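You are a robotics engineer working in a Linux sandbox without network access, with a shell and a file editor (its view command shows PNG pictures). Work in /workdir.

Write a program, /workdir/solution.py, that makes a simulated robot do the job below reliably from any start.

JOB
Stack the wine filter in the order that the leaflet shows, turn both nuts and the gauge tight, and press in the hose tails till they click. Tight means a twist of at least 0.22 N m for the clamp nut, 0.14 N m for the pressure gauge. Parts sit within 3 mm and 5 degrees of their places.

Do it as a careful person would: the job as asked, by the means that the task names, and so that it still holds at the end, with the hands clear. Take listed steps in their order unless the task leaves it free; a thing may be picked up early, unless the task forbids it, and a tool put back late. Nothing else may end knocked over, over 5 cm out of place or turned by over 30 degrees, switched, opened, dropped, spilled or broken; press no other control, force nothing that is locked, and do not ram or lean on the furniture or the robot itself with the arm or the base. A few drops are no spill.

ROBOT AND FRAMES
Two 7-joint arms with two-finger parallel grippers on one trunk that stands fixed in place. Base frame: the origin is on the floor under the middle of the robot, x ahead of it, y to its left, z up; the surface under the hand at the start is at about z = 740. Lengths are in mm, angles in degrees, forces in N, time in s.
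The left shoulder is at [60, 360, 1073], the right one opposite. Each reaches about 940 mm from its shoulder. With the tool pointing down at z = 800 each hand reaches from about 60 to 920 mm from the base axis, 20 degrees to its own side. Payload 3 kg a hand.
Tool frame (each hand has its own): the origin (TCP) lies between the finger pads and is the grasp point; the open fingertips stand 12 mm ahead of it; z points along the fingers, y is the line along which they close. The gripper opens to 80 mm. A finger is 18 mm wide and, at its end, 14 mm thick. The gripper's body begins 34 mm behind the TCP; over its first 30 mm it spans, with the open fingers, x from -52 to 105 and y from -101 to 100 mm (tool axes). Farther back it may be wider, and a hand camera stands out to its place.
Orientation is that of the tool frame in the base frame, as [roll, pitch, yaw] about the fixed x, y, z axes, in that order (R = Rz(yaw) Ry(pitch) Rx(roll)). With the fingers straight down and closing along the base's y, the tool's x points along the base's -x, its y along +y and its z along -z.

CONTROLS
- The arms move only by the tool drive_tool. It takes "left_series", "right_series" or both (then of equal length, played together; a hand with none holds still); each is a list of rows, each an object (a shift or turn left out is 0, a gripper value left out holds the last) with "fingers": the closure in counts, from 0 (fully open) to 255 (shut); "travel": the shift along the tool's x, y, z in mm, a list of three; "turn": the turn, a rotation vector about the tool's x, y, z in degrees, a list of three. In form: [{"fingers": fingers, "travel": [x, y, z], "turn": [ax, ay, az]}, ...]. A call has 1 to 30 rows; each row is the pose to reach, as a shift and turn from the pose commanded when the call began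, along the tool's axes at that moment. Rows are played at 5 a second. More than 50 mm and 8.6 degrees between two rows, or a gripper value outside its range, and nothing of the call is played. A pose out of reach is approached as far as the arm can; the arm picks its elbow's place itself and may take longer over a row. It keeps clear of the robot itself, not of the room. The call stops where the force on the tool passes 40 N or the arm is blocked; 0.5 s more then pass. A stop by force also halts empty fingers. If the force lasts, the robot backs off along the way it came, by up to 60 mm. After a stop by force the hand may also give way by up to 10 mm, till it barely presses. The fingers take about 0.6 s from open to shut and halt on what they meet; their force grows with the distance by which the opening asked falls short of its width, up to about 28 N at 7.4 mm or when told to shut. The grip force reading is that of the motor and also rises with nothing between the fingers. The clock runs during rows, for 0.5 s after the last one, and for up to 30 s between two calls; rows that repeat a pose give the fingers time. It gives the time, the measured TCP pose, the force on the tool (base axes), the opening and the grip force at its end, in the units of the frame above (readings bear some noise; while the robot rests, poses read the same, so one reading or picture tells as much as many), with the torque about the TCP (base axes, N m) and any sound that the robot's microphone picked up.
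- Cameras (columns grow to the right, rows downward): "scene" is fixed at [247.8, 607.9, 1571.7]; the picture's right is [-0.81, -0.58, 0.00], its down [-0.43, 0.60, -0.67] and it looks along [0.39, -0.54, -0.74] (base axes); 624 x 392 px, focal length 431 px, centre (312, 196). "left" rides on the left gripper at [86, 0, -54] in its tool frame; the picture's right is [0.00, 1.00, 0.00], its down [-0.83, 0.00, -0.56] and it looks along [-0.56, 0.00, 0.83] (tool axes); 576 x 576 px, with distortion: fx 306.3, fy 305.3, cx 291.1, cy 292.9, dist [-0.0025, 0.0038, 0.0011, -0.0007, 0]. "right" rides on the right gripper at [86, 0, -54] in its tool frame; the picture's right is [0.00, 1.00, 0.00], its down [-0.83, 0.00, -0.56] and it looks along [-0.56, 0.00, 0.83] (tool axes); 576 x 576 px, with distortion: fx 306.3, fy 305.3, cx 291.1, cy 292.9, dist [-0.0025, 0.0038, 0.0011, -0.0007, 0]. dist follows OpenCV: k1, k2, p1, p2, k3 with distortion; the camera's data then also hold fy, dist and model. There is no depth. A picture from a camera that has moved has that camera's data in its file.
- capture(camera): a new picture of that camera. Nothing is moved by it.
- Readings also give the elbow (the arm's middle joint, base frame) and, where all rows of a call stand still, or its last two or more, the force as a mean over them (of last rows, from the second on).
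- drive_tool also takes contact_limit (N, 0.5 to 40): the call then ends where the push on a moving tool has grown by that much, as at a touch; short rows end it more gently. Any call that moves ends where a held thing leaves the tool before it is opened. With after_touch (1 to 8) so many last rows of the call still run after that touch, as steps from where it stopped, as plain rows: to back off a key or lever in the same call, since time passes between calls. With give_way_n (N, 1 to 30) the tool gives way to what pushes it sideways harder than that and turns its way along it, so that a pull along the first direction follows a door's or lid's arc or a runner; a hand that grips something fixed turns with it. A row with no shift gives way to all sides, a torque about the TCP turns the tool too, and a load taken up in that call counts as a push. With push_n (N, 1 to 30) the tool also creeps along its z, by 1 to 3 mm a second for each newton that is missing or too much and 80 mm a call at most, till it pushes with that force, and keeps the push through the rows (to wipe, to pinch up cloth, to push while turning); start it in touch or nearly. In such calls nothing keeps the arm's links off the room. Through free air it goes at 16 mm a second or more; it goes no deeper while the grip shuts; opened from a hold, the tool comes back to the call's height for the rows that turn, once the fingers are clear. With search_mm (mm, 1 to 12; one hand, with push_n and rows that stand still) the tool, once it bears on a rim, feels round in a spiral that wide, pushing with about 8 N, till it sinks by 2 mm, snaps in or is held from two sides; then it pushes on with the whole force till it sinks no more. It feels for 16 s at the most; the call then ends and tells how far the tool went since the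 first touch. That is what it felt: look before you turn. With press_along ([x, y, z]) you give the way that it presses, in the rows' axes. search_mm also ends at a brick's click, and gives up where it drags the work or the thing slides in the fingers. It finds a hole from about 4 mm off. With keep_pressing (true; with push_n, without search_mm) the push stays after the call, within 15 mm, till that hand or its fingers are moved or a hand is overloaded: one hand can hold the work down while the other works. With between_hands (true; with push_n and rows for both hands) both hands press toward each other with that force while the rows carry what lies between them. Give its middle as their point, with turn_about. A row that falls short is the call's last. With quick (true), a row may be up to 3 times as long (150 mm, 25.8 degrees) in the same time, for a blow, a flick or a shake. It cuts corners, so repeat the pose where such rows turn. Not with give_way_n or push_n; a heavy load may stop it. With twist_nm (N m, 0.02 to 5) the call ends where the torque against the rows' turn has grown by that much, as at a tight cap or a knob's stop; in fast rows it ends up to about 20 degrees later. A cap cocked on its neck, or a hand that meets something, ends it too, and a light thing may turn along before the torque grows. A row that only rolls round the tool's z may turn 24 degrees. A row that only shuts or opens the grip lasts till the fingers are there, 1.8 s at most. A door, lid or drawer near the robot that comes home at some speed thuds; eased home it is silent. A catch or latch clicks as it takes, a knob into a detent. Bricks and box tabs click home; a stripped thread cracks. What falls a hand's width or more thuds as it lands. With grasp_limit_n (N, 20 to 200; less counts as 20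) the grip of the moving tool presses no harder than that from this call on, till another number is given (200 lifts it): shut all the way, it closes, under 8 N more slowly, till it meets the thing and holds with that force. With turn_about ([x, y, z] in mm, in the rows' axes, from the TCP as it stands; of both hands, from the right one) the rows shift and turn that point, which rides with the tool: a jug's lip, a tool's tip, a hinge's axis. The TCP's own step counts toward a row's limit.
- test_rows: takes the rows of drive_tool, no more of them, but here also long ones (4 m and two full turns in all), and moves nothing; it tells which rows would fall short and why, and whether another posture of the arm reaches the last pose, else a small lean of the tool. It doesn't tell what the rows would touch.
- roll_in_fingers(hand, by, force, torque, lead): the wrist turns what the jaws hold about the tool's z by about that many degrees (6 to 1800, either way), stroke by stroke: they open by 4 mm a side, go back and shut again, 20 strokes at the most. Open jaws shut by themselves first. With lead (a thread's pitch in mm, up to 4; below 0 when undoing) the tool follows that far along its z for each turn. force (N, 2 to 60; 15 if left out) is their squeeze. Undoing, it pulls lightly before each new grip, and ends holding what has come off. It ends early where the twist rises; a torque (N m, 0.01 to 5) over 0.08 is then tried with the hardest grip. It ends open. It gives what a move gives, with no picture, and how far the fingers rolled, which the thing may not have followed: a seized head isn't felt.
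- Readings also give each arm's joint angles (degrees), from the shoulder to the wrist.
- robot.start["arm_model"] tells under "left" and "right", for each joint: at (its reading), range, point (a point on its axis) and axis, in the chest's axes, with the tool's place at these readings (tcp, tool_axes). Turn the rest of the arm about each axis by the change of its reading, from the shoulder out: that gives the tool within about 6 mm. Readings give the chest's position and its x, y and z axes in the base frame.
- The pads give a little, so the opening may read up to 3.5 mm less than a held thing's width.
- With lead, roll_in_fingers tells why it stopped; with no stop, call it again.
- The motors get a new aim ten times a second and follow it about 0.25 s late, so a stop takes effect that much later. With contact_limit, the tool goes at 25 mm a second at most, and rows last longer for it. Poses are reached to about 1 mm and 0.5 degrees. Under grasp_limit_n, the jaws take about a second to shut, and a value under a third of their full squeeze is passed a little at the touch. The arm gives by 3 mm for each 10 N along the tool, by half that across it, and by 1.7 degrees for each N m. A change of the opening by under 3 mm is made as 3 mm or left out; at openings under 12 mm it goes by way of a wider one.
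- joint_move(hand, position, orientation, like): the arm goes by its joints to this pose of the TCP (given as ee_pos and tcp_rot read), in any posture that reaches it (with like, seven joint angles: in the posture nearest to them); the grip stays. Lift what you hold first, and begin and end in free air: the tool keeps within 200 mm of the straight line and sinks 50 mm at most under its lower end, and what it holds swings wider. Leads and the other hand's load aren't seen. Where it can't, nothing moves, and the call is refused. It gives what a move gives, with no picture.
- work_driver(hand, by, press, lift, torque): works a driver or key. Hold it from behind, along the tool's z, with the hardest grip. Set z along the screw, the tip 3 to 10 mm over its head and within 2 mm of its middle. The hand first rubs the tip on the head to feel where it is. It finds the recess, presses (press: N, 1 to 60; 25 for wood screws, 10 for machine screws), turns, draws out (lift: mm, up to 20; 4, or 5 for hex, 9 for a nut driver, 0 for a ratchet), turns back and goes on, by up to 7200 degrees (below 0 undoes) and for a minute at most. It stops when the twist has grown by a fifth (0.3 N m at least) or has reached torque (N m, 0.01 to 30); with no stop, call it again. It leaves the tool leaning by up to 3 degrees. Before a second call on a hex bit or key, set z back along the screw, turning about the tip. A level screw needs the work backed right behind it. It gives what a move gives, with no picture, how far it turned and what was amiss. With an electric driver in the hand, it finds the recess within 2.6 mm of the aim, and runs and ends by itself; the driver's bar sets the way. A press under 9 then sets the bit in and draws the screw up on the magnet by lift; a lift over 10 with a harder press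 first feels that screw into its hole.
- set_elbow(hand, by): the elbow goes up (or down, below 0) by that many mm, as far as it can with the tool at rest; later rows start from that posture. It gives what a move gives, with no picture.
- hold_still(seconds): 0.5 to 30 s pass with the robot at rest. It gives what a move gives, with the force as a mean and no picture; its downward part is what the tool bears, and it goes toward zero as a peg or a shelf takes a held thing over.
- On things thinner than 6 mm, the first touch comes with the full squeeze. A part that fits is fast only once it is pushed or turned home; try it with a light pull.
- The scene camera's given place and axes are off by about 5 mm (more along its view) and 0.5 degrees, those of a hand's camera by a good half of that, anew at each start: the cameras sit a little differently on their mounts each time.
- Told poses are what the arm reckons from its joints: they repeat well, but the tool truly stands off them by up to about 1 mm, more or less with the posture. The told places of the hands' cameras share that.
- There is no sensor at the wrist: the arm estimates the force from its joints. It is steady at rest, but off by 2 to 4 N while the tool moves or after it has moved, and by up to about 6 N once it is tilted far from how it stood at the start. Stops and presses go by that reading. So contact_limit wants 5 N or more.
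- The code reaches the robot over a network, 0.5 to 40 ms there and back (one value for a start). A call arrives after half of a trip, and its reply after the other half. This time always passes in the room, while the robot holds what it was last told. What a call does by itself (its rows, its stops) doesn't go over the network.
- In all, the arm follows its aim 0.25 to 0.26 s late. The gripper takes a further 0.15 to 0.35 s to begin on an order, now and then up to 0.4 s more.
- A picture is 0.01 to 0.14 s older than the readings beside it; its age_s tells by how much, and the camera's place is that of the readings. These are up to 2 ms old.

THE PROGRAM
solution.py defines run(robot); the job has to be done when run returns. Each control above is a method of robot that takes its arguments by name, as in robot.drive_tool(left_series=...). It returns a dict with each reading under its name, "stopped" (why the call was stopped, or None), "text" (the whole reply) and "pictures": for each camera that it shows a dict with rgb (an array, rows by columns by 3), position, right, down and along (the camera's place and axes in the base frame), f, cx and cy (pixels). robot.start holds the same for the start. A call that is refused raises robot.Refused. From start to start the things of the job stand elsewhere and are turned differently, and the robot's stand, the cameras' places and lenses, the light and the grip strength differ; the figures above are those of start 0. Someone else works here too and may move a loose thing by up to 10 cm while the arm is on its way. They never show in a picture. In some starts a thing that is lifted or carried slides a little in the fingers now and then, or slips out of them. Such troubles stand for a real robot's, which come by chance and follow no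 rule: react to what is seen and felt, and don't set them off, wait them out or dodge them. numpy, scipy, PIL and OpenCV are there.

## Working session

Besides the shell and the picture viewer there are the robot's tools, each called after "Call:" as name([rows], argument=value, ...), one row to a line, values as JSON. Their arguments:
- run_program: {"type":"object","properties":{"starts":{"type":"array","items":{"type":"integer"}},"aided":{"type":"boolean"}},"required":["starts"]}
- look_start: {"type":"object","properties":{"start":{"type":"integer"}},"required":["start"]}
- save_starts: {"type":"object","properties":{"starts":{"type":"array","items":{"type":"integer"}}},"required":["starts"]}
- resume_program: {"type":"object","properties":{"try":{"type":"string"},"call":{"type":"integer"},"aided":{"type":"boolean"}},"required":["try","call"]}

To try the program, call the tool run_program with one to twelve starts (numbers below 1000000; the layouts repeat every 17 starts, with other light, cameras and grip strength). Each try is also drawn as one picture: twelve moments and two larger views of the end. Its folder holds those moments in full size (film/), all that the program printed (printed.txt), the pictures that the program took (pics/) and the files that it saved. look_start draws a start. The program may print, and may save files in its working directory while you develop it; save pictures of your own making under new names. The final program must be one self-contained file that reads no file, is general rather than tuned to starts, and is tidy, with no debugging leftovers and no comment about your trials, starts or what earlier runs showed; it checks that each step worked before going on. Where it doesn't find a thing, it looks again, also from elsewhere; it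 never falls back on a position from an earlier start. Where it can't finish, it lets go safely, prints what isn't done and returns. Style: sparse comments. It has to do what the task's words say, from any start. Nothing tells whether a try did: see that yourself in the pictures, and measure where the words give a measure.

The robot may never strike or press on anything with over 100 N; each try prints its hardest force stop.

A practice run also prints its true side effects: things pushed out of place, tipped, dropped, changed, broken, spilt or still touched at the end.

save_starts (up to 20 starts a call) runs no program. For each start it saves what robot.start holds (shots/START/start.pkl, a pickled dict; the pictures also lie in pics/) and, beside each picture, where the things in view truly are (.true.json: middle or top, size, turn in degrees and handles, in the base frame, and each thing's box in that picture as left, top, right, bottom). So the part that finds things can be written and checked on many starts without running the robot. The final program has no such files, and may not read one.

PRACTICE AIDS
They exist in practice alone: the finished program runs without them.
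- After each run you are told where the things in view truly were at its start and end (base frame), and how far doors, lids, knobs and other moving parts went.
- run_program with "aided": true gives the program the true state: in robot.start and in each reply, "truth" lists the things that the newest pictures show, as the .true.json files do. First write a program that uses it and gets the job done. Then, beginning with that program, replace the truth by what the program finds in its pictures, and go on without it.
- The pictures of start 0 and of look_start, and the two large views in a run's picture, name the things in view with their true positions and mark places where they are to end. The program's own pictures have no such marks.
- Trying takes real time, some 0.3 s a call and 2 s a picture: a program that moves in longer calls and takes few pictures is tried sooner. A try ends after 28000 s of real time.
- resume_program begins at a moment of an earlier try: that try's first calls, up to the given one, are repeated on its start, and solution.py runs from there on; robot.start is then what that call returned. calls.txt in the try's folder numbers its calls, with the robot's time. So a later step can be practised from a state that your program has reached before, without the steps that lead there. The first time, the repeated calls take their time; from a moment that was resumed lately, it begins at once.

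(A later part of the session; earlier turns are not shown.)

```bash
cd /workdir; cat src/a_core.py src/b_kit.py
```

```text
"""Assembles the wine filter.

Every thing is known by its shape and colours. It is found by its colours in the hand cameras' pictures and then
measured by laying its edges on those in the pictures. Each part is looked at before it is gripped, measured again in
the fingers, lowered till it touches, and looked at once more in its place.
"""
import itertools

import cv2
import numpy as np
from scipy import ndimage
from scipy.spatial.transform import Rotation

TABLE = 740.0
UP = np.array([0.0, 0.0, 1.0])


# ---------------------------------------------------------------- geometry

def norm(v):
    return np.linalg.norm(v, axis=-1)


def unit(v):
    return v / (norm(v)[..., None] + 1e-12)


def turn(vec):
    return cv2.Rodrigues(np.radians(np.asarray(vec, float)))[0]


def turn_of(R):
    return Rotation.from_matrix(R[:3, :3]).as_rotvec(degrees=True)


def pose(p=(0, 0, 0), R=None):
    T = np.eye(4)
    T[:3, 3] = p
    if R is not None:
        T[:3, :3] = R
    return T


def flat(p, yaw=0.0):
    return pose(p, turn([0, 0, yaw]))


def inv(T):
    return pose(-T[:3, :3].T @ T[:3, 3], T[:3, :3].T)


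def carry(T, P):
    return np.asarray(P, float) @ T[:3, :3].T + T[:3, 3]


def shifted(T, d):
    return pose(T[:3, 3] + d, T[:3, :3])


def nudged(T, x, about=None):
    """T shifted by x[:3] and turned by x[3:], both along the outer frame's axes."""
    about = T[:3, 3] if about is None else about
    R = turn(x[3:6])
    return pose(about + x[:3] + R @ (T[:3, 3] - about), R @ T[:3, :3])


def heading(v):
    return np.degrees(np.arctan2(v[1], v[0]))


def way(angle):
    return np.array([np.cos(np.radians(angle)), np.sin(np.radians(angle)), 0.0])


def wrap(angle, period=360.0):
    return (angle + period / 2) % period - period / 2


def between(a, b):
    return np.degrees(np.arccos(np.clip(unit(a) @ unit(b), -1, 1)))


def apart(a, b):
    return np.hypot(a[0] - b[0], a[1] - b[1])


def aligning(a, b):
    return turn(unit(np.cross(a, b) + [1e-9, 0, 0]) * between(a, b))


def lattice(*axes):
    return np.stack(np.meshgrid(*axes, indexing="ij"), -1).reshape(-1, len(axes))


# ---------------------------------------------------------------- shapes

# Bounds of log brightness, red over green and yellow over blue, all against the table top.
PAINTS = {
    "table": ((-0.9, 0.3), (-0.035, 0.04), (-0.055, 0.08)),
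    "white": ((-0.35, 0.8), (-0.09, 0.02), (-0.22, -0.06)),
    "grey": ((-0.6, 0.7), (-0.11, 0.0), (-0.27, -0.08)),
    "steel": ((-1.3, 0.8), (-0.13, 0.03), (-0.3, -0.055)),
    "slate": ((-1.0, -0.33), (-0.14, -0.02), (-0.32, -0.11)),
    "black": ((-4.0, -0.85), (-0.25, 0.15), (-0.45, 0.12)),
    "hole": ((-4.0, -0.5), (-1.0, 1.0), (-1.5, 2.0)),
    "blue": ((-2.0, 0.1), (-0.85, -0.22), (-1.5, -0.5)),
    "yellow": ((-1.6, 0.2), (0.04, 0.33), (0.8, 2.3)),
    "brown": ((-1.4, -0.1), (0.19, 0.42), (0.26, 0.7)),
    "brass": ((-2.2, 0.3), (0.06, 0.5), (0.35, 2.3)),
    "red": ((-2.2, 0.0), (0.5, 1.8), (0.05, 1.0)),
    "green": ((-2.2, 0.0), (-1.4, -0.3), (-0.25, 0.5)),
}
PAINT_NUMBER = {name: i for i, name in enumerate(PAINTS)}


class Prism:
    """An upright solid; side gives the distance from its outline."""

    def __init__(self, side, lo, hi, paint):
        self.side, self.lo, self.hi, self.paint = side, np.array(lo, float), np.array(hi, float), paint

    def distance(self, X):
        side = self.side(X[:, 0], X[:, 1])
        cap = np.maximum(self.lo[2] - X[:, 2], X[:, 2] - self.hi[2])
        return np.minimum(np.maximum(side, cap), 0) + np.hypot(np.maximum(side, 0), np.maximum(cap, 0))


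def cylinder(r, z0, z1, paint, at=(0, 0)):
    return Prism(lambda x, y: np.hypot(x - at[0], y - at[1]) - r,
                 (at[0] - r, at[1] - r, z0), (at[0] + r, at[1] + r, z1), paint)


def block(xs, ys, zs, paint="grey"):
    def side(x, y):
        x, y = np.maximum(xs[0] - x, x - xs[1]), np.maximum(ys[0] - y, y - ys[1])
        return np.minimum(np.maximum(x, y), 0) + np.hypot(np.maximum(x, 0), np.maximum(y, 0))
    return Prism(side, *zip(xs, ys, zs), paint)


class Shape:
    """The solids, coloured spots and edges of a thing, in its own frame."""

    def __init__(self, *solids):
        self.solids, self.spots, self.curves, self.flanks = list(solids), [], [], []
        self.sides_seen = {}

    def curve(self, P, tangent, weight=1.0, dark=False):
        self.curves.append(np.c_[P, tangent, np.full(len(P), weight), np.full(len(P), dark)])

    def ring(self, r, z, at=(0, 0), n=40, **how):
        a = np.arange(n) * 2 * np.pi / n
        self.curve(np.c_[at[0] + r * np.cos(a), at[1] + r * np.sin(a), np.full(n, z)],
                   np.c_[-np.sin(a), np.cos(a), np.zeros(n)], **how)

    def line(self, a, b, n=24, **how):
        a, b = np.array(a, float), np.array(b, float)
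        self.curve(a + np.linspace(0.06, 0.94, n)[:, None] * (b - a), np.tile(unit(b - a), (n, 1)), **how)

    def rectangle(self, xs, ys, z, **how):
        for x, y in zip(xs, ys):
            self.line((x, ys[0], z), (x, ys[1], z), **how)
            self.line((xs[0], y, z), (xs[1], y, z), **how)

    def flank(self, r, z0, z1, at=(0, 0), weight=1.0):
        self.flanks.append((r, np.linspace(z0, z1, int(4 + (z1 - z0) ** 0.65))[1:-1], np.array(at, float), weight))

    def finish(self, step):
        """Spreads points over the surface, step apart."""
        self.lo = np.min([solid.lo for solid in self.solids], axis=0)
        self.hi = np.max([solid.hi for solid in self.solids], axis=0)
        self.middle = (self.lo + self.hi) / 2
        self.radius = norm(self.hi - self.lo) / 2
        found = []
        for solid in self.solids:
            counts = np.maximum(np.round((solid.hi - solid.lo) / step), 1).astype(int)
            X = lattice(*(lo + (hi - lo) * (np.arange(n + 2) - 0.5) / n for lo, hi, n in zip(solid.lo, solid.hi, counts)))
            d = solid.distance(X)
            X, d = X[(d > 0) & (d < step)], d[(d > 0) & (d < step)]
            normal = unit(np.stack([solid.distance(X + 0.01 * e) - d for e in np.eye(3)], 1))
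            X = X - d[:, None] * normal
            found.append(np.c_[X, normal, np.full(len(X), PAINT_NUMBER[solid.paint])][self.distance(X + normal) > 0.3])
        found = np.vstack(found)
        self.points, self.normals, self.paints = found[:, :3], found[:, 3:6], found[:, 6].astype(int)
        for spot in self.spots:
            self.paints[spot.distance(self.points) < 0.01] = PAINT_NUMBER[spot.paint]
        return self

    def distance(self, X):
        return np.min([solid.distance(X) for solid in self.solids], axis=0)

    def hides(self, P, eye, margin=-0.25):
        span, to = norm(eye - P), unit(eye - P)
        gone, hidden, live = np.full(len(P), 0.6), np.zeros(len(P), bool), np.arange(len(P))
        for step in range(40):
            if not len(live):
                break
            d = self.distance(P[live] + to[live] * gone[live, None])
            hidden[live[d < margin]] = True
            gone[live] += np.maximum(d - margin, 0.6 + 0.08 * step)
            live = live[(d >= margin) & (gone[live] < span[live] - 20)]
        return hidden

    def side_seen(self, eye):
        """The surface points that an eye sees, with weights that also give the lesser colours a say."""
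        key = tuple(np.round(unit(eye - self.middle) * 5))
        if key not in self.sides_seen:
            facing = (unit(eye - self.points) * self.normals).sum(1)
            seen = np.flatnonzero(facing > 0.15)
            seen = seen[~self.hides(self.points[seen], eye)]
            area = np.bincount(self.paints[seen], facing[seen])
            self.sides_seen[key] = seen, facing[seen] / np.sqrt(area[self.paints[seen]] + 3)
        return self.sides_seen[key]

    def edges(self, eye):
        rows = list(self.curves)
        for r, zs, at, weight in self.flanks:
            to = eye[:2] - at
            spread = np.arccos(min(1.0, r / (np.hypot(*to) + 1e-9)))
            for a in np.arctan2(to[1], to[0]) + np.array([-spread, spread]):
                row = np.tile([at[0] + r * np.cos(a), at[1] + r * np.sin(a), 0, 0, 0, 1, weight * (spread > 0.3), 0],
                              (len(zs), 1))
                row[:, 2] = zs
                rows.append(row)
        return np.vstack(rows)


# ---------------------------------------------------------------- the kit

ROD_SPAN, ROD_TOP = 65.0, 139.0
DECK, FIRST_TOP, PORT_TOP = 17.3, 31.8, 30.7
DECK_X, DECK_Y = (-89.5, 44.7), (-94.0, 94.0)
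PORTS = {"red tail": (-65.0, 52.0), "green tail": (-65.0, -52.0)}
WAIST, TIP = 29.0, 12.0
FACE_ANGLE = np.degrees(np.arcsin((WAIST - TIP) / ROD_SPAN))
PITCH, PLATE, RECESS, RECESS_RADIUS, GROOVES = 15.0, 14.8, 4.5, 24.5, (7.47, 13.5, 19.5)
HEAD, BOSS, SPACER, SPIGOT, STEM = 14.3, 25.7, 15.8, 11.3, 9.0
TRAY_X, TRAY_Y, TRAY_TOP = (-120.5, 120.5), (-105.8, 105.8), 5.0
POSTS, POST_TOP = ((-86.5, -70), (-86.5, 0), (-86.5, 70), (-23.5, -35), (-23.5, 35)), 17.0
SOCKETS, SOCKET_TOP = ((96.8, -75), (96.8, 0), (96.8, 75)), 21.3


def lozenge(z0, z1, paint, bore=0.0, across=False):
    s, c = np.sin(np.radians(FACE_ANGLE)), np.cos(np.radians(FACE_ANGLE))

    def side(x, y):
        x, y = (np.abs(y), np.abs(x)) if across else (np.abs(x), np.abs(y))
        along, rho = x * c - y * s, np.hypot(x, y)
        d = np.where(along < 0, rho - WAIST, np.where(along > ROD_SPAN * c, np.hypot(x - ROD_SPAN, y) - TIP,
                                                      x * s + y * c - WAIST))
        return np.maximum(d, bore - rho) if bore else d
    half = (WAIST, ROD_SPAN + TIP) if across else (ROD_SPAN + TIP, WAIST)
    return Prism(side, (-half[0], -half[1], z0), (*half, z1), paint)


def turned_shape(*sections):
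    shape = Shape()
    for r, z0, z1, paint, weight in sections:
        shape.solids.append(cylinder(r, z0, z1, paint))
        shape.flank(r, z0, z1, weight=weight)
    return shape


def disc_shape(paint):
    shape = Shape(cylinder(23.5, 0, 4.5, paint))
    shape.ring(23.5, 4.3, n=64)
    shape.ring(23.5, 0.2, n=64, weight=0.6)
    return shape.finish(4)


def plate_shape(paint, head=False):
    top = HEAD if head else PLATE
    if head:
        shape = Shape(lozenge(0, top, paint), cylinder(11.9, 0, BOSS, paint))
        shape.spots.append(cylinder(5.3, BOSS - 1, BOSS, "hole"))
        shape.ring(11.9, BOSS, n=30)
        shape.ring(5.3, BOSS, n=20)
        shape.flank(11.9, top, BOSS)
    else:
        shape = Shape(lozenge(0, top - RECESS, paint), lozenge(top - RECESS, top, paint, RECESS_RADIUS))
        shape.ring(RECESS_RADIUS, top, weight=0.5)
        for r in GROOVES:
            shape.ring(r, top - RECESS + 0.3, n=30, dark=True)
    a = np.radians(np.r_[np.array([0.3, 0.9]) * FACE_ANGLE, np.full(12, FACE_ANGLE), np.linspace(26, 83, 5)])
    u = np.r_[0, 0, np.linspace(0.04, 0.96, 12), np.ones(5)]
    r = WAIST + u * (TIP - WAIST)
    for z, weight in ((top, 1.0), (0.2, 0.6)):
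        for mirror in lattice((1, -1), (1, -1), (1,)):
            shape.curve(np.c_[u * ROD_SPAN + r * np.sin(a), r * np.cos(a), np.full(len(a), z)] * mirror,
                        np.c_[np.cos(a), -np.sin(a), np.zeros(len(a))] * mirror, weight)
        for x in (-ROD_SPAN, ROD_SPAN):
            shape.ring(4.45, z, (x, 0), 16)
    return shape.finish(5)


def spacer_shape():
    shape = turned_shape((11, 0, SPACER, "white", 1))
    shape.spots.append(cylinder(4.3, 0, SPACER, "hole"))
    for z in (0.3, SPACER - 0.2):
        shape.ring(11, z)
        shape.ring(4.55, z, n=24)
    return shape.finish(2.2)


def nut_shape():
    shape = turned_shape((8.4, 0, 8.5, "brass", 1), (16, 8.5, 20, "black", 0.5))
    shape.spots.append(cylinder(4.5, 0, 20, "hole"))
    shape.ring(16, 19.8, weight=0.6)
    shape.ring(16, 8.8, weight=0.6)
    shape.ring(4.8, 20, n=24)
    shape.ring(8.4, 0, n=24)
    shape.ring(4.3, 0, n=16)
    return shape.finish(3)


def gauge_shape():
    shape = turned_shape((4.65, 0, STEM, "brass", 1), (8, STEM, 19, "brass", 0.4), (19.85, 19, 39, "black", 1))
    shape.spots.append(cylinder(18, 38, 39, "white"))
    shape.ring(19.85, 19.6, n=48)
    shape.ring(19.85, 37.9, n=48, weight=0.6)
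    shape.ring(17.55, 39.2, n=48)
    shape.ring(3.7, 0, n=12)
    return shape.finish(3.5)


def tail_shape(paint):
    shape = turned_shape((5.6, 0, SPIGOT, "steel", 1), (10.8, SPIGOT, 29, paint, 1), (4.8, 29, 50, "steel", 0.7))
    shape.ring(10.8, SPIGOT)
    shape.ring(10.8, 29)
    shape.ring(4.9, 0, n=14)
    shape.ring(4.1, 50, n=14)
    return shape.finish(2.5)


def base_shape():
    shape = Shape(block(DECK_X, DECK_Y, (0, DECK)), lozenge(DECK, FIRST_TOP - RECESS, "grey", across=True),
                  lozenge(DECK, FIRST_TOP, "grey", RECESS_RADIUS, across=True))
    shape.rectangle(DECK_X, DECK_Y, DECK + 0.3, weight=0.5)
    for r in GROOVES:
        shape.ring(r, FIRST_TOP - RECESS + 0.3, n=30, dark=True)
    for paint, port, y in zip(("red", "green"), PORTS.values(), (ROD_SPAN, -ROD_SPAN)):
        shape.solids += [cylinder(11.85, DECK, PORT_TOP, "steel", port), cylinder(4, DECK, ROD_TOP, "steel", (0, y))]
        shape.spots.append(cylinder(17.5, DECK - 1, DECK + 0.3, paint, port))
        shape.ring(17.75, DECK + 0.3, port)
        shape.ring(11.85, PORT_TOP - 0.4, port, 30, weight=0.5)
        shape.ring(5.9, PORT_TOP - 0.4, port, 20, weight=0.5)
        shape.flank(3.95, FIRST_TOP + 3, ROD_TOP - 2, (0, y), 0.6)
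    return shape.finish(6)


def tray_shape():
    shape = Shape(block(TRAY_X, TRAY_Y, (0, TRAY_TOP), "slate"), *(cylinder(15, 0, POST_TOP, "slate", p) for p in POSTS))
    shape.rectangle(TRAY_X, TRAY_Y, TRAY_TOP, n=40)
    for p in SOCKETS:
        shape.solids.append(cylinder(11.75, 0, SOCKET_TOP, "slate", p))
        shape.ring(11.75, SOCKET_TOP, p, 20, weight=0.5)
        shape.ring(5.7, SOCKET_TOP, p, 20)
    return shape.finish(10)


class Kind:
    """A sort of part: its shape, its main colour and that patch's radius, the ways in which it can rest (tilt of
    its axis, height of its middle), and the width and height at which it is gripped."""

    def __init__(self, name, count, shape, paints, patch, rests, width=0, grip=0):
        self.name, self.count, self.shape, self.paints, self.patch = name, count, shape, paints.split(), patch
        self.rests, self.width, self.grip = rests, width, grip
        self.family = name.split()[-1]

    def resting(self, spot, rest, yaw):
        R = turn([0, 0, yaw]) @ turn([0, rest[0], 0])
        return pose(spot + rest[1] * UP - R @ self.shape.middle, R)


KINDS = {kind.name: kind for kind in (
    *(Kind(f"{c} disc", n, disc_shape(c), c, 23, [(0, 2.25)], 47, 7) for c, n in (("white", 2), ("black", 1), ("brown", 2))),
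    *(Kind(f"{c} plate", 2, plate_shape(c), c, 29, [(0, PLATE / 2)], 58, 14.5) for c in ("blue", "yellow")),
    Kind("head plate", 1, plate_shape("grey", head=True), "grey", 29, [(0, BOSS / 2)], 58, 14.5),
    Kind("spacer", 2, spacer_shape(), "white", 11, [(0, SPACER / 2), (90, 11)], 22, 15),
    Kind("nut", 2, nut_shape(), "black", 16, [(0, 10), (180, 10), (90, 16)], 33, 17),
    Kind("gauge", 1, gauge_shape(), "black white", 20, [(0, 19.5), (180, 19.5), (90, 20)], 40, 32),
    *(Kind(f"{c} tail", 1, tail_shape(c), c, 10, [(90, 10.8), (0, 25)], 21.6, 26) for c in ("red", "green")))}
BASE, TRAY = base_shape(), tray_shape()
RODS = Shape(*(solid for solid in BASE.solids if solid.hi[2] == ROD_TOP))
TRAY_KIND = Kind("tray", 1, TRAY, "slate", 100, [(0, SOCKET_TOP / 2)])

# The leaflet's x runs up the page and its y to the page's left, from the middle of its lower edge.
LEAFLET = Shape(block((0, 297), (-210, 210), (-4, 0), "steel"))
LEAFLET.rectangle((0, 297), (-210, 210), 0, n=40)
LEAFLET.finish(15)
LEAFLET_STANCE = pose((0, 0, 4), turn([0, -60, 0]))

FINGER = Shape(block((-9, 9), (0, 14), (-8, 12)), block((-10, 10), (5, 19), (-18, -8)),
               block((-11, 11), (10, 26), (-34, -18))).finish(4)
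PALM = Shape(block((-20, 20), (-101, 101), (-112, -34)), block((-52, -32), (-16, 16), (-83, -46)),
             block((75, 104), (-12, 12), (-76, -48)), block((100, 112), (-12, 12), (-85, -60)),
             block((20, 55), (-6, 6), (-102, -80)), block((55, 85), (-6, 6), (-90, -68)),
             block((-32, 32), (-95, 105), (-150, -112)), cylinder(46, -260, -112, "grey")).finish(7)
MOUNT = pose((86, 0, -54), turn([0, -34.15, 0]) @ turn([0, 0, 90]))


def hand_parts(tool, opening):
    return [(FINGER, tool @ flat((0, s * opening / 2, 0), 90 - 90 * s)) for s in (1, -1)] + [(PALM, tool)]
```

```bash
cd /workdir; cat src/e_arm.py
```

```text
# ---------------------------------------------------------------- the arms

DOWN = np.diag([-1.0, 1.0, -1.0])
UPPER_ARM, FOREARM, WRIST_OFFSET, WRIST_BACK = 326.6, 392.8, 88.0, 207.0
CRUISE = TABLE + 215


class Setback(Exception):
    """A step went wrong in a way that a fresh look and a new try may mend."""


def upright(yaw, tilt=0.0):
    """The tool pointing down, then tilted about its closing axis; a tilt above 0 raises the camera."""
    return turn([0, 0, yaw]) @ turn([0, tilt, 0]) @ DOWN


def lean_and_yaw(T):
    lean = aligning(-UP, T[:3, 2])
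    return turn_of(lean), heading(-(lean.T @ T[:3, 0]))


class Arm:
    def __init__(self, robot, side, readings):
        self.robot, self.side, self.readings = robot, side, readings
        self.sign = 1 if side == "left" else -1
        self.shoulder = np.array([60.0, 360.0 * self.sign, 1073.0])
        self.rest = pose((400, 520 * self.sign, 1060), upright(0))
        self.camera, self.heard = Camera(), ""

    @property
    def T(self):
        R = Rotation.from_euler("xyz", self.read("tcp_rot"), degrees=True).as_matrix()
        return pose(self.read("ee_pos"), R)

    @property
    def opening(self):
        return self.read("gripper_width")

    def read(self, name):
        return self.readings[f"{self.side}_{name}"]

    def call(self, control, **arguments):
        try:
            reply = getattr(self.robot, control)(**arguments)
        except self.robot.Refused as refusal:
            raise Setback(f"{control} was refused: {refusal}")
        self.readings.update(reply)
        self.heard += str(reply.get("heard", ""))
        trace(self, control, arguments, reply)  #D
        return reply

    def look(self):
        picture = self.call("capture", camera=self.side)["pictures"][self.side]
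        return View(picture, self.T, self.opening, self.camera)

    def posture(self, T):
        """With the elbow high: the wrist's centre, the elbow, the bend of the wrist and the roll from mid range."""
        z = T[:3, 2]
        back = T[:3, 3] - WRIST_BACK * z
        forearm = unit(back - self.shoulder - 300 * UP)
        for _ in range(3):
            out = unit(forearm - (forearm @ z) * z)
            wrist = back - WRIST_OFFSET * out
            span, line = norm(wrist - self.shoulder), unit(wrist - self.shoulder)
            along = (UPPER_ARM ** 2 - FOREARM ** 2 + span ** 2) / (2 * span)
            high = unit(UP - line[2] * line)
            elbow = self.shoulder + along * line + np.sqrt(max(UPPER_ARM ** 2 - along ** 2, 0)) * high
            forearm = unit(wrist - elbow)
            forearm = unit(forearm - 0.215 * unit(high - (high @ forearm) * forearm))
        roll = heading((-out @ T[:3, 0], -out @ T[:3, 1]))
        return wrist, elbow, between(forearm, z), wrap(roll + 45 * self.sign)

    def strain(self, T):
        """How awkward a pose is; infinite if it is out of reach."""
        wrist, _, bend, roll = self.posture(T)
        span = norm(wrist - self.shoulder)
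        if not (280 < span < 716 and abs(roll) < 155 and 8 < bend < 150):
            return np.inf
        return 6 * np.exp((span - 716) / 8) + 6 * np.exp((abs(roll) - 155) / 8) + 8 * np.exp((8 - bend) / 7) + abs(roll) / 90

    def sweep(self, start, goal):
        """Poses from start to goal, a row apart, that roll the hand the way round that its joint allows."""
        (lean0, yaw0), (lean1, yaw1) = lean_and_yaw(start), lean_and_yaw(goal)
        swing = wrap(yaw1 - yaw0)
        if abs(swing) > 25:
            roll = self.sign * (self.read("joint angles")[6] + 45)
            likely = self.posture(goal)[3] - roll + wrap(heading(goal[:3, 3] - self.shoulder) - heading(start[:3, 3] - self.shoulder))
            swing = likely + wrap(swing - likely)
        shift = goal[:3, 3] - start[:3, 3]
        count = int(max(norm(shift) / 47, np.hypot(swing, 1.3 * norm(lean1 - lean0)) / 8)) + 1
        while True:
            poses = [pose(start[:3, 3] + u * shift, turn(lean0 + u * (lean1 - lean0)) @ upright(yaw0 + u * swing))
                     for u in np.linspace(0, 1, count + 1)]
            if all(norm(turn_of(inv(a) @ b)) < 8.3 for a, b in zip(poses, poses[1:])):
                return poses[1:]
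            count += 1

    def rows(self, start, poses):
        steps = [inv(start) @ T for T in poses]
        return [{"travel": step[:3, 3].tolist(), "turn": turn_of(step).tolist()} for step in steps]

    def drive(self, poses, opening=None, **how):
        """Plays the poses, from where the tool is; returns why it was stopped, if it was."""
        start = self.T
        while poses:
            count = next((i for i, T in enumerate(poses[:30]) if norm(turn_of(inv(start) @ T)) > 170), 30)
            rows = self.rows(start, poses[:count])
            if opening is not None:
                rows[0]["fingers"] = int(round(255 * (1 - np.clip(opening, 0, 80) / 80)))
            stopped = self.call("drive_tool", **{f"{self.side}_series": rows}, **how)["stopped"]
            if stopped:
                return stopped
            start, poses = poses[:count][-1], poses[count:]

    def path(self, *goals):
        poses = [self.T]
        for goal in goals:
            poses += self.sweep(poses[-1], goal)
        return poses[1:]

    def is_at(self, goal):
        miss = inv(goal) @ self.T
        return norm(miss[:3, 3]) < 6 and norm(turn_of(miss)) < 3

    def move(self, *goals, wait=0, **how):
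        stopped = self.drive(self.path(*goals) + [goals[-1]] * wait, **how)
        if stopped:
            raise Setback(f"the {self.side} arm was stopped: {stopped}")

    def shift(self, d, wait=0):
        self.move(shifted(self.T, d), wait=wait)

    def lower(self, depth, limit, slow_first=0.0, slow_last=6.0):
        """Goes down till it touches, slowly at both ends of the way; returns why it was stopped, if it was."""
        depths = [0.0]
        while depths[-1] < depth:
            spare = depth - slow_last - depths[-1] if depths[-1] >= slow_first else 0
            depths.append(min(depths[-1] + np.clip(spare, 1.6, 40), depth))
        return self.drive([shifted(self.T, -d * UP) for d in depths[1:]], contact_limit=limit)

    def home_in(self, goal, point=(0, 0, 0)):
        """Brings a point of the tool down to within 2.5 mm over its place at the goal, taking out what the
        joints' friction leaves over."""
        self.move(shifted(goal, 8 * UP), wait=1)
        for height in (5, 2.5, 1, 0, 2, 0.5, 0):
            self.shift((carry(goal, point) + height * UP - carry(self.T, point)) * (0.7, 0.7, 1), wait=1)
            if height < 3 and apart(carry(goal, point), carry(self.T, point)) < 0.3:
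                break

    def grip(self, opening):
        self.drive([self.T], opening)

    def can_reach(self, *goals):
        poses = self.path(*goals)
        poses = poses[::-(len(poses) // 30 + 1)][::-1]
        return "every row is in reach" in self.call("test_rows", **{f"{self.side}_series": self.rows(self.T, poses)})["text"]


# ---------------------------------------------------------------- planning

HAND_MARGINS = np.r_[np.tile(np.interp(FINGER.points[:, 2], (-18, 8), (2, 0.5)), 2), np.interp(PALM.points[:, 2], (-160, -110), (10, 2))]


def crowding(arm, T, opening, obstacles):
    """How near the arm comes to things at this pose; infinite if it would touch one."""
    wrist, elbow = arm.posture(T)[:2]
    joints = np.r_[np.linspace(wrist, elbow, 7)[:4], [(wrist + T[:3, 3] - WRIST_BACK * T[:3, 2]) / 2]]
    points = np.vstack([carry(at, shape.points) for shape, at in hand_parts(T, opening)] + [joints])
    margins = np.r_[HAND_MARGINS, np.full(len(joints), 78.0)]
    spares = [(points[:, 2] - margins)[2 * len(FINGER.points):].min() - TABLE]
    for shape, at in obstacles:
        middle = carry(at, shape.middle)
        if norm(middle - T[:3, 3]) < shape.radius + 420:
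            near = np.flatnonzero(((points - middle) ** 2).sum(1) < (shape.radius + margins + 15) ** 2)
            if len(near):
                spares.append((shape.distance(carry(inv(at), points[near])) - margins[near]).min())
    return np.inf if min(spares) < 0 else 10 * np.exp(-np.array(spares) / 3.5).sum()


def cheapest(options, extra):
    """The best of (cost, item) pairs when extra(item), which is dear to work out, is added to the cost."""
    best = (np.inf, None)
    for cost, item in sorted(options, key=lambda option: option[0]):
        if cost >= best[0]:
            break
        total = cost + extra(item)
        if total < best[0]:
            best = (total, item)
    return best


class Goal:
    """Where a part is to be let go: its pose, the height over that from which it is lowered, the turns about its
    axis that will do, and how far the tool may slant."""

    def __init__(self, T, hover, yaws, slant):
        self.T, self.hover, self.yaws, self.slant = T, hover, yaws, slant


class Grip:
    """The tool's pose on a part, the part's width between the pads and the gap left on each side before shutting."""

    def __init__(self, T, width, gap, cost):
        self.T, self.width, self.gap, self.cost = T, width, gap, cost


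def grips(world, thing):
    kind, axis, length = thing.kind, thing.T[:3, 2], heading(thing.T[:3, 0])
    floor, slope = world.floor(thing.middle, kind), between(axis, UP)
    every_way, tilts = np.arange(0, 360, 15), (0, -10, 10, -20, 20, -30, 30, -37, 37, -45, 45, -53, 53, -60, 60)
    holds = [(lattice(every_way, tilts), (0, 0, kind.grip), kind.width, floor, 0)]
    if kind.family == "disc":
        on_post = floor == TABLE + POST_TOP
        holds = [(lattice(every_way, tilts[:5]), *holds[0][1:3], TABLE + TRAY_TOP if on_post else floor, 0)]
    elif kind.family == "plate":
        holds = [(lattice(length + np.add.outer((0, 180), (-FACE_ANGLE, FACE_ANGLE)).ravel(), tilts[:7]), *holds[0][1:])]
        if kind.name == "head plate":
            holds.append((lattice(every_way, tilts[:5]), (0, 0, BOSS), 23.8, floor + HEAD, 6))
    elif 5 < slope < 175:
        holds = [([(heading(axis) + yaw, tilt) for yaw in (0, 180) for tilt in tilts]
                  + [(heading(axis), slope), (heading(axis) + 180, -slope)] * int(slope < 45), *holds[0][1:])]
    found = []
    for angles, spot, width, under, cost in holds:
        for yaw, tilt in angles:
            p = carry(thing.T, spot)
            p[2] = max(p[2], under + 1.2 + 12 * np.cos(np.radians(tilt)) + 9 * abs(np.sin(np.radians(tilt))))
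            for lift, gap, more in ((0, 9, 0), (0, 4, 5), (4.5, 7, 9))[:2 if kind.family == "disc" or cost else 3]:
                found.append(Grip(pose(p + lift * UP, upright(yaw, tilt)), width, gap, cost + more + abs(tilt) / 8))
    return found


def placing(arm, held, width, goal, obstacles):
    """The cost and the tool's pose of the best way to bring a part that is held like this to a goal."""
    if len(goal.yaws) > 2:
        held = held @ flat((0, 0, 0), heading(held[1, :2]) - 90)
    options = []
    for yaw in goal.yaws:
        T = goal.T @ flat((0, 0, 0), yaw) @ inv(held)
        slant, tips = between(T[:3, 2], -UP), carry(T, lattice((-9, 9), (-width / 2 - 14, width / 2 + 14), [12]))
        if slant <= goal.slant and tips[:, 2].min() > TABLE:
            outlook = 2 + 2 * T[0, 0] + 25 * max(-T[2, 0] - 0.3, 0)
            options.append((arm.strain(T) + arm.strain(shifted(T, goal.hover * UP)) / 2 + slant / 8 + outlook, T))
    return cheapest(options, lambda T: max(crowding(arm, shifted(T, z * UP), width + 8, obstacles) for z in (0, 16)))


def plan_move(world, arms, thing, goal, obstacles, shunned=()):
    """The cheapest way to take a part to a goal in one grip: cost, (arm, grip, tool pose at the goal)."""
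    placings = {}

    def placed(arm, grip):
        held = inv(grip.T) @ thing.T
        key = (arm, *np.round(held[:3, [2] if len(goal.yaws) > 2 else [0, 2]].ravel() * 12), *np.round(held[:3, 3] / 2))
        if key not in placings:
            placings[key] = placing(arm, held, grip.width, goal, obstacles)
        return placings[key]

    def rest_of_cost(item):
        arm, grip = item
        cost = crowding(arm, grip.T, grip.width + 2 * grip.gap, obstacles)
        if cost < np.inf and thing.kind.family == "disc":
            cost = max(cost, crowding(arm, grip.T, grip.width - 2, obstacles))
        cost += 25 * sum(other is arm and norm(turn_of(inv(T) @ grip.T)) < 20 for other, T in shunned)
        return cost if cost == np.inf else cost + placed(arm, grip)[0]

    options = [(grip.cost + arm.strain(grip.T), (arm, grip)) for grip in grips(world, thing) for arm in arms]
    cost, item = cheapest(options, rest_of_cost)
    return (cost, None) if item is None else (cost, (*item, placed(*item)[1]))
```

```bash
cd /workdir; sed -n 1,330p src/f_job.py
```

```text
# ---------------------------------------------------------------- the robot at the table

ANY_YAW = np.arange(0, 360, 7.5)
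IN_THE_FINGERS = (2.0, 0.4, 1.2, 0.7, 2.5, 2.5)


class Load:
    """A part in the fingers: its pose in the tool's frame and its width between the pads."""

    def __init__(self, arm, kind, held, width):
        self.arm, self.kind, self.held, self.width = arm, kind, held, width

    def tool_for(self, tool, T):
        """The tool pose nearest to the given one that brings the part to the pose T."""
        R = aligning((tool @ self.held)[:3, 2], T[:3, 2]) @ tool[:3, :3]
        if self.kind.family == "plate":
            R = turn(UP * wrap(heading(T[:3, 0]) - heading(R @ self.held[:3, 0]), 180)) @ R
        return pose(T[:3, 3] - R @ self.held[:3, 3], R)


class Worker:
    """Gets about, looks round, takes parts up and sets them down."""

    def __init__(self, robot):
        readings = dict(robot.start)
        self.arms = self.left, self.right = [Arm(robot, side, readings) for side in ("left", "right")]
        self.world, self.load, self.shunned = World(), None, []

    def route(self, arm, start, goal):
        """Up, across and down."""
        if apart(start[:3, 3], goal[:3, 3]) < 12 and norm(turn_of(inv(start) @ goal)) < 12:
            return [goal]
        routes, obstacles = [], self.world.obstacles()
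        for rise, back in ((0, 0), (0, 70), (70, 0), (70, 70), (0, 150), (70, 150)):
            over = [shifted(T, max(CRUISE + rise - T[2, 3], 0) * UP) for T in (start, goal)]
            poses = arm.sweep(*over)
            way_points = [over[0], *[shifted(poses[len(poses) // 2], (-back, 0, 0))] * (back > 0), over[1], goal]
            passed = [T for a, b in zip(way_points, way_points[1:-1]) for T in arm.sweep(a, b)]
            routes.append((sum(min(crowding(arm, T, 60, obstacles), 100) for T in passed[::2]), way_points))
            if routes[-1][0] < 1:
                break
        return min(routes, key=lambda route: route[0])[1]

    def park(self, arm):
        if apart(arm.T[:3, 3], arm.rest[:3, 3]) > 30:
            arm.move(*self.route(arm, arm.T, arm.rest))

    def travel(self, arm, goal, opening=None, wait=2):
        self.park(self.arms[arm is self.left])
        arm.move(*self.route(arm, arm.T, goal), opening=opening, wait=wait)
        if not arm.is_at(goal):
            self.shunned.append((arm, goal))
            raise Setback(f"the {arm.side} arm fell short")

    def viewpoint(self, arm, point, distance, yaw, tilt):
        """The cost and the pose of a view, with about this yaw and tilt, that has a point well in the picture."""
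        options = []
        for more_yaw, more_tilt, farther in lattice(np.arange(-180, 180, 15), (0, -15, -30, 15), (0, 60)):
            R = upright(yaw + more_yaw, tilt + more_tilt)
            T = pose(point - R @ carry(MOUNT, unit(np.array([0, -0.15, 1])) * (distance + farther)), R)
            options.append((arm.strain(T) + abs(more_yaw) / 6 + abs(more_tilt) / 3 + farther / 8, T))
        obstacles = self.world.obstacles()
        return cheapest(options, lambda T: crowding(arm, shifted(T, -20 * UP), 80, obstacles))

    def look_at(self, point, distance, yaw, tilt):
        options = [(*self.viewpoint(arm, point, distance, yaw, tilt), arm) for arm in self.arms]
        _, T, arm = min(options, key=lambda option: option[0] + apart(option[2].T[:3, 3], point) / 60)
        if T is None:
            raise Setback("there is no place to look from")
        self.travel(arm, T, 80, wait=3)
        return arm.look()

    def survey(self, yaw=0.0, spots=((490, 440), (750, 440), (730, 150), (490, 140))):
        views = []
        for arm in (self.right, self.left):
            for x, y in spots:
                T = pose((x, y * arm.sign + 30 * (1 + arm.sign), 1060), upright(yaw * arm.sign, 12 * (x < 600)))
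                self.park(self.arms[arm is self.left])
                arm.move(*self.route(arm, arm.T, T), opening=80, wait=2)
                views.append(arm.look())
            spots = spots[::-1]
        return views

    def get_bearings(self):
        world = self.world
        views = self.survey()
        for arm in self.arms:
            arm.camera.balance([view for view in views if view.camera is arm.camera])
        for yaw in (None, -50, 50):
            views += [] if yaw is None else self.survey(yaw)
            for view in views:
                view.classify()
            world.find_leaflet(views)
            if world.find_base(views):
                break
        else:
            raise Setback("the filter's base isn't to be seen")
        for arm in self.arms:
            self.calibrate(arm)
        world.find_tray(views)
        world.observe(views)
        show_world(world, views)  #D

    def calibrate(self, arm):
        """Finds how the camera sits on the tool from pictures of the base taken from several sides."""
        views, point = [], carry(self.world.base, (-20, 0, 35))
        for yaw, tilt in ((90, -20), (45, 15), (0, -35), (-45, 15), (-90, -20)):
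            T = self.viewpoint(arm, point, 250, heading(point - arm.shoulder) + yaw * arm.sign, tilt)[1]
            if T is not None:
                self.park(self.arms[arm is self.left])
                arm.move(*self.route(arm, arm.T, T), wait=3)
                views.append(arm.look())
        for reaches in ((12, 9, 7, 5), (4, 3, 2, 1.5, 1.5, 1.2)):
            mount, base = arm.camera.mount, self.world.base
            x, met = fit_edges([(view, BASE, ()) for view in views],
                               lambda x: [inv(view.tool @ nudged(mount, x[6:])) @ nudged(base, x) for view in views],
                               (5, 5, 1, 0.15, 0.15, 1.5, 2.5, 2.5, 2.5, 0.4, 0.4, 0.4), reaches)
            arm.camera.mount, self.world.base = nudged(mount, x[6:]), nudged(base, x)
        note("calibrated", arm.side, arm.camera.mount[:3, 3] - MOUNT[:3, 3], turn_of(arm.camera.mount @ inv(MOUNT)), "base", self.world.base, np.array(met))  #D
        for view in views: show(view, [(BASE, self.world.base)], "cal")  #D
        if min(met) < 0.4:
            arm.camera.mount = MOUNT
            raise Setback("the filter's base moved while it was being measured")

    def refit_base(self, view, blockers):
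        """Measures the base again, if the view shows enough of it."""
        world = self.world
        for again in (False, True):
            start, camera = flat(world.base[:3, 3], heading(world.base[:3, 0])), inv(view.T)
            sight = (view, BASE, world.filter_parts()[1:] + blockers)
            in_sight = view.visible_edges(BASE, start, sight[2])[:, 6].sum()
            if in_sight < 50:
                note("  base not in sight", in_sight)  #D
                return
            x, met = fit_edges([sight], lambda x: [camera @ nudged(start, x)], (2, 2, 0.6, 0.12, 0.12, 0.7), (7, 5, 3, 2, 1.5, 1.5))
            note("  base", nudged(start, x), "moved", x[:3], np.array(met), in_sight)  #D
            if met[0] > 0.4:
                world.base = nudged(start, x)
                return
            view.classify()
            if again or not world.find_base([view]):
                raise Setback("the filter's base isn't where it was")

    def take_in(self, views):
        for view in views:
            self.world.prepare(view)
        self.world.find_tray(views)
        self.world.observe(views)
        show_world(self.world, views)  #D

    def look_round(self, near, yaws=(-50, 50)):
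        return [self.look_at(np.r_[near[:2], TABLE], 330, yaw, 15) for yaw in yaws]

    def seek(self, kind, near):
        """Looks for a part near where it was last, and then all over the table."""
        searches = [lambda: self.look_round(near), self.survey, lambda: self.look_round(self.world.base[:3, 3], (-110, 0, 110)),
                    lambda: self.survey(-50), lambda: self.survey(50),
                    lambda: self.survey(0, ((330, 130), (300, 420), (420, 720), (680, 700)))]
        while not any(thing.kind is kind for thing in self.world.loose):
            if not searches:
                raise Setback(f"the {kind.name} isn't to be seen")
            self.take_in(searches.pop(0)())

    def size_up(self, thing, views):
        """Measures a loose part from two views, and lays it flat on what is under it if it's nearly so."""
        kind = thing.kind
        blockers = [(shape, T) for shape, T in self.world.obstacles(thing) if shape is not TRAY and apart(T[:3, 3], thing.middle) < 200]
        T, met = measure(views, kind.shape, thing.T, (3, 3, 3, 6, 6, 5), blockers, (7, 5, 3, 2, 1.5, 1.5))
        note("  sized", kind.name, carry(T, kind.shape.middle), "slope", between(T[:3, 2], UP), np.array(met))  #D
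        level = self.world.settled(kind, T, 5)
        if level is not T:
            T, met = measure(views, kind.shape, level, (2, 2, 0.25, 0.15, 0.15, 3), blockers, (4, 3, 2, 1.5))
        note("  laid", carry(T, kind.shape.middle), np.array(met))  #D
        show(views[-1], [(kind.shape, T)], "pick")  #D
        thing.T = T
        return met[-1] > 0.35

    def take(self, arm, thing, grip):
        """Grips a part and lifts it."""
        world, kind, opening = self.world, thing.kind, grip.width + 2 * grip.gap

        def grasp():
            alike = [other.T for other in grips(world, thing) if (other.width, other.gap) == (grip.width, grip.gap)]
            return min(alike, key=lambda T: norm(turn_of(inv(T) @ grip.T)) + norm(T[:3, 3] - grip.T[:3, 3]) / 10)

        self.travel(arm, shifted(grip.T, 115 * UP), opening)
        views, planned = [arm.look()], thing
        world.observe(views)
        thing = min(world.loose + [Thing(kind, pose())], key=lambda t: apart(t.middle, planned.middle) + 99 * (t.kind is not kind))
        if apart(thing.middle, planned.middle) > 12 or between(thing.T[:3, 2], planned.T[:3, 2]) > 30:
            raise Setback(f"the {kind.name} isn't where it was")
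        if crowding(arm, grasp(), opening - 4, world.obstacles(thing)) == np.inf:
            self.shunned.append((arm, grip.T))
            raise Setback(f"something is in the way of the {kind.name}")
        arm.move(shifted(grasp(), 42 * UP), wait=2)
        views.append(arm.look())
        there, goal = self.size_up(thing, views), grasp()
        world.loose.remove(thing)
        if not there:
            raise Setback(f"the {kind.name} has moved")
        arm.move(shifted(goal, 24 * UP), wait=1)
        if grip.gap < 7 or kind.family == "disc":
            arm.shift((goal[:3, 3] - arm.T[:3, 3]) * (0.7, 0.7, 0.2), wait=1)
        if arm.lower(arm.T[2, 3] - goal[2, 3], 8, slow_last=3) and arm.T[2, 3] > goal[2, 3] + 2.5:
            self.shunned.append((arm, grip.T))
            raise Setback(f"the fingers met something over the {kind.name}")
        held = inv(arm.T) @ thing.T
        held[1, 3] -= carry(held, (0, 0, kind.grip))[1]
        arm.grip(grip.width - 4 if kind.family == "disc" else 0)
        if abs(arm.opening - grip.width + 1) > (1.8 if kind.family == "disc" else 3.5):
            arm.grip(opening)
            raise Setback(f"the fingers missed the {kind.name}")
        self.load = Load(arm, kind, held, grip.width)

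    def check_load(self, view):
        """Measures the part in the fingers, where it may have slid or turned; false if it isn't seen there."""
        load, fits = self.load, []
        slides = sorted(lattice((0, -4, 4), (0,), (0, 4, 8)), key=norm)
        turns = [(0, tip, 0) for tip in (0, -9, 9, -18, 18)] + [(0, 0, -6), (0, 0, 6)] * (load.kind.family == "plate")
        for twist in turns:
            for slide in slides:
                start = view.tool @ nudged(load.held, np.r_[slide, twist], np.zeros(3))
                T, met = measure([view], load.kind.shape, start, IN_THE_FINGERS, (), (8, 6, 4, 3, 2, 1.5), view.tool)
                fits.append((met[0] - 0.03 * bool(fits), len(fits), inv(view.tool) @ T))
                if max(fits)[0] > 0.68:
                    break
            if max(fits)[0] > 0.5:
                break
        met, number, held = max(fits)
        note("  in hand", held[:3, 3] - load.held[:3, 3], turn_of(held @ inv(load.held)), met, number, len(fits))  #D
        show(view, [(load.kind.shape, view.tool @ held), (BASE, self.world.base)], "hover", self.world.filter_parts()[1:])  #D
        if met > 0.3:
            load.held = held
        return met > 0.3

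    def let_go(self):
        load, self.load = self.load, None
        load.arm.grip(load.width + 8)

    def stopovers(self, kind):
        """Resting poses at the freest spot in front of the robot."""
        spots = lattice(np.arange(400, 601, 40), np.arange(-360, 361, 40), [TABLE])
        spot = max(spots, key=lambda p: min(self.world.room(p), 110) - 0.12 * apart(p, (480, 0)))
        return [kind.resting(spot, rest, yaw) for rest in kind.rests if rest[0] < 180
                for yaw in (range(0, 180, 30) if kind.family == "plate" else range(0, 360, 45) if rest[0] else [0])]

    @staticmethod
    def table_goal(kind, T):
        return Goal(T, 30, (0, 180) if kind.family == "plate" else ANY_YAW, 62)

    def set_down(self, tool, T):
        """Lays the part that is held on the table."""
        load, arm = self.load, self.load.arm
        self.travel(arm, shifted(tool, 35 * UP), wait=3)
        if self.check_load(arm.look()):
            tool = load.tool_for(tool, T)
            arm.move(shifted(tool, 12 * UP), wait=1)
        arm.lower(arm.T[2, 3] - tool[2, 3] + 3, 7, slow_last=15)
        self.let_go()
        self.world.loose.append(Thing(load.kind, T, 0.5))
        arm.shift(50 * UP)

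    def put_aside(self):
        load, obstacles = self.load, self.world.obstacles()
        options = [(*placing(load.arm, load.held, load.width, self.table_goal(load.kind, T), obstacles), T)
                   for T in self.stopovers(load.kind)]
        _, tool, T = min(options, key=lambda option: option[0])
        self.set_down(pose(T[:3, 3] + 20 * UP, load.arm.T[:3, :3]) if tool is None else tool, T)


# ---------------------------------------------------------------- the job

LEAFLET_ORDER = ("white disc", "blue plate", "white disc", "yellow plate", "black disc", "blue plate", "brown disc",
                 "yellow plate", "brown disc", "head plate", "spacer", "spacer", "nut", "nut", "gauge", "red tail", "green tail")
TWISTS, THREAD_PITCH = {"nut": 0.32, "gauge": 0.24}, 1.3
SECOND_GUESSES = ((0, 0, 0), (0, 0, 0), (0.9, 0, 0), (-0.9, 0, 0), (0, 0.9, 0), (0, -0.9, 0))


class Seat:
    """The next part's place in the base's frame, and the heights over that at which it first meets the filter and
    to which a light push brings it."""

    def __init__(self, world, kind):
        level, family = world.level(), kind.family
        head, rod = level - PITCH, ROD_SPAN * (1 - 2 * world.count(family))
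        place, mouth, self.rest = {
            "disc": ((0, 0, level - RECESS), level + 7, 0.0),
            "plate": ((0, 0, level), ROD_TOP, 0.0),
            "spacer": ((0, rod, head + HEAD), ROD_TOP, 0.0),
            "nut": ((0, rod, head + HEAD + SPACER), ROD_TOP, 7.7),
            "gauge": ((0, 0, head + BOSS - 7.9), head + BOSS, 4.2),
            "tail": ((*PORTS.get(kind.name, (0, 0)), PORT_TOP - SPIGOT), PORT_TOP, 5.0)}[family]
        self.T, self.lead_in = flat(place, 90), mouth - place[2]
        self.handled = self.released = self.made_fast = False


class Job(Worker):
    def __init__(self, robot):
        super().__init__(robot)
        self.kind = self.seat = None
        self.last_seen = np.array([550.0, 0.0, TABLE])
        self.outlooks = itertools.cycle((0, 60, -60, 30, -30))

    def goal(self):
        family, seat = self.kind.family, self.seat
        yaws, slant = ((0, 180), 21) if family == "plate" else (ANY_YAW, 11 if family == "disc" else 62)
        rest = {"disc": 11.5, "tail": 2.0}.get(family, seat.rest)
        return Goal(shifted(self.world.base @ seat.T, rest * UP), seat.lead_in - rest + 14, yaws, slant)

    def fetch(self):
        """Takes up the next part, by way of the table if one grip won't do; returns the tool's pose at its goal."""
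        world, kind = self.world, self.kind
        for _ in range(5):
            self.seek(kind, self.last_seen)
            goal, things = self.goal(), [thing for thing in world.loose if thing.kind is kind]
            things = [thing for thing in things if apart(thing.middle, world.base[:3, 3]) < 80] or things
            plans = [(*plan_move(world, self.arms, thing, goal, world.obstacles(thing), self.shunned), thing) for thing in things]
            (cost, plan, thing), stopover = min(plans, key=lambda plan: plan[0]), None
            if cost > 45:
                for other in things:
                    obstacles = world.obstacles(other)
                    options = [(10 + plan_move(world, self.arms, Thing(kind, T), goal, obstacles)[0], T) for T in self.stopovers(kind)]
                    for second, T in sorted(options, key=lambda option: option[0]):
                        if second < cost:
                            first, way_there = plan_move(world, self.arms, other, self.table_goal(kind, T), obstacles, self.shunned)
                            if first + second < cost:
                                cost, plan, thing, stopover = first + second, way_there, other, T
            note("PLAN", kind.name, thing.middle, cost, plan and (plan[0].side, plan[1].T, plan[1].width, plan[1].gap, plan[2]), "stopover", stopover)  #D
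            self.last_seen = thing.middle
            if plan is None:
```

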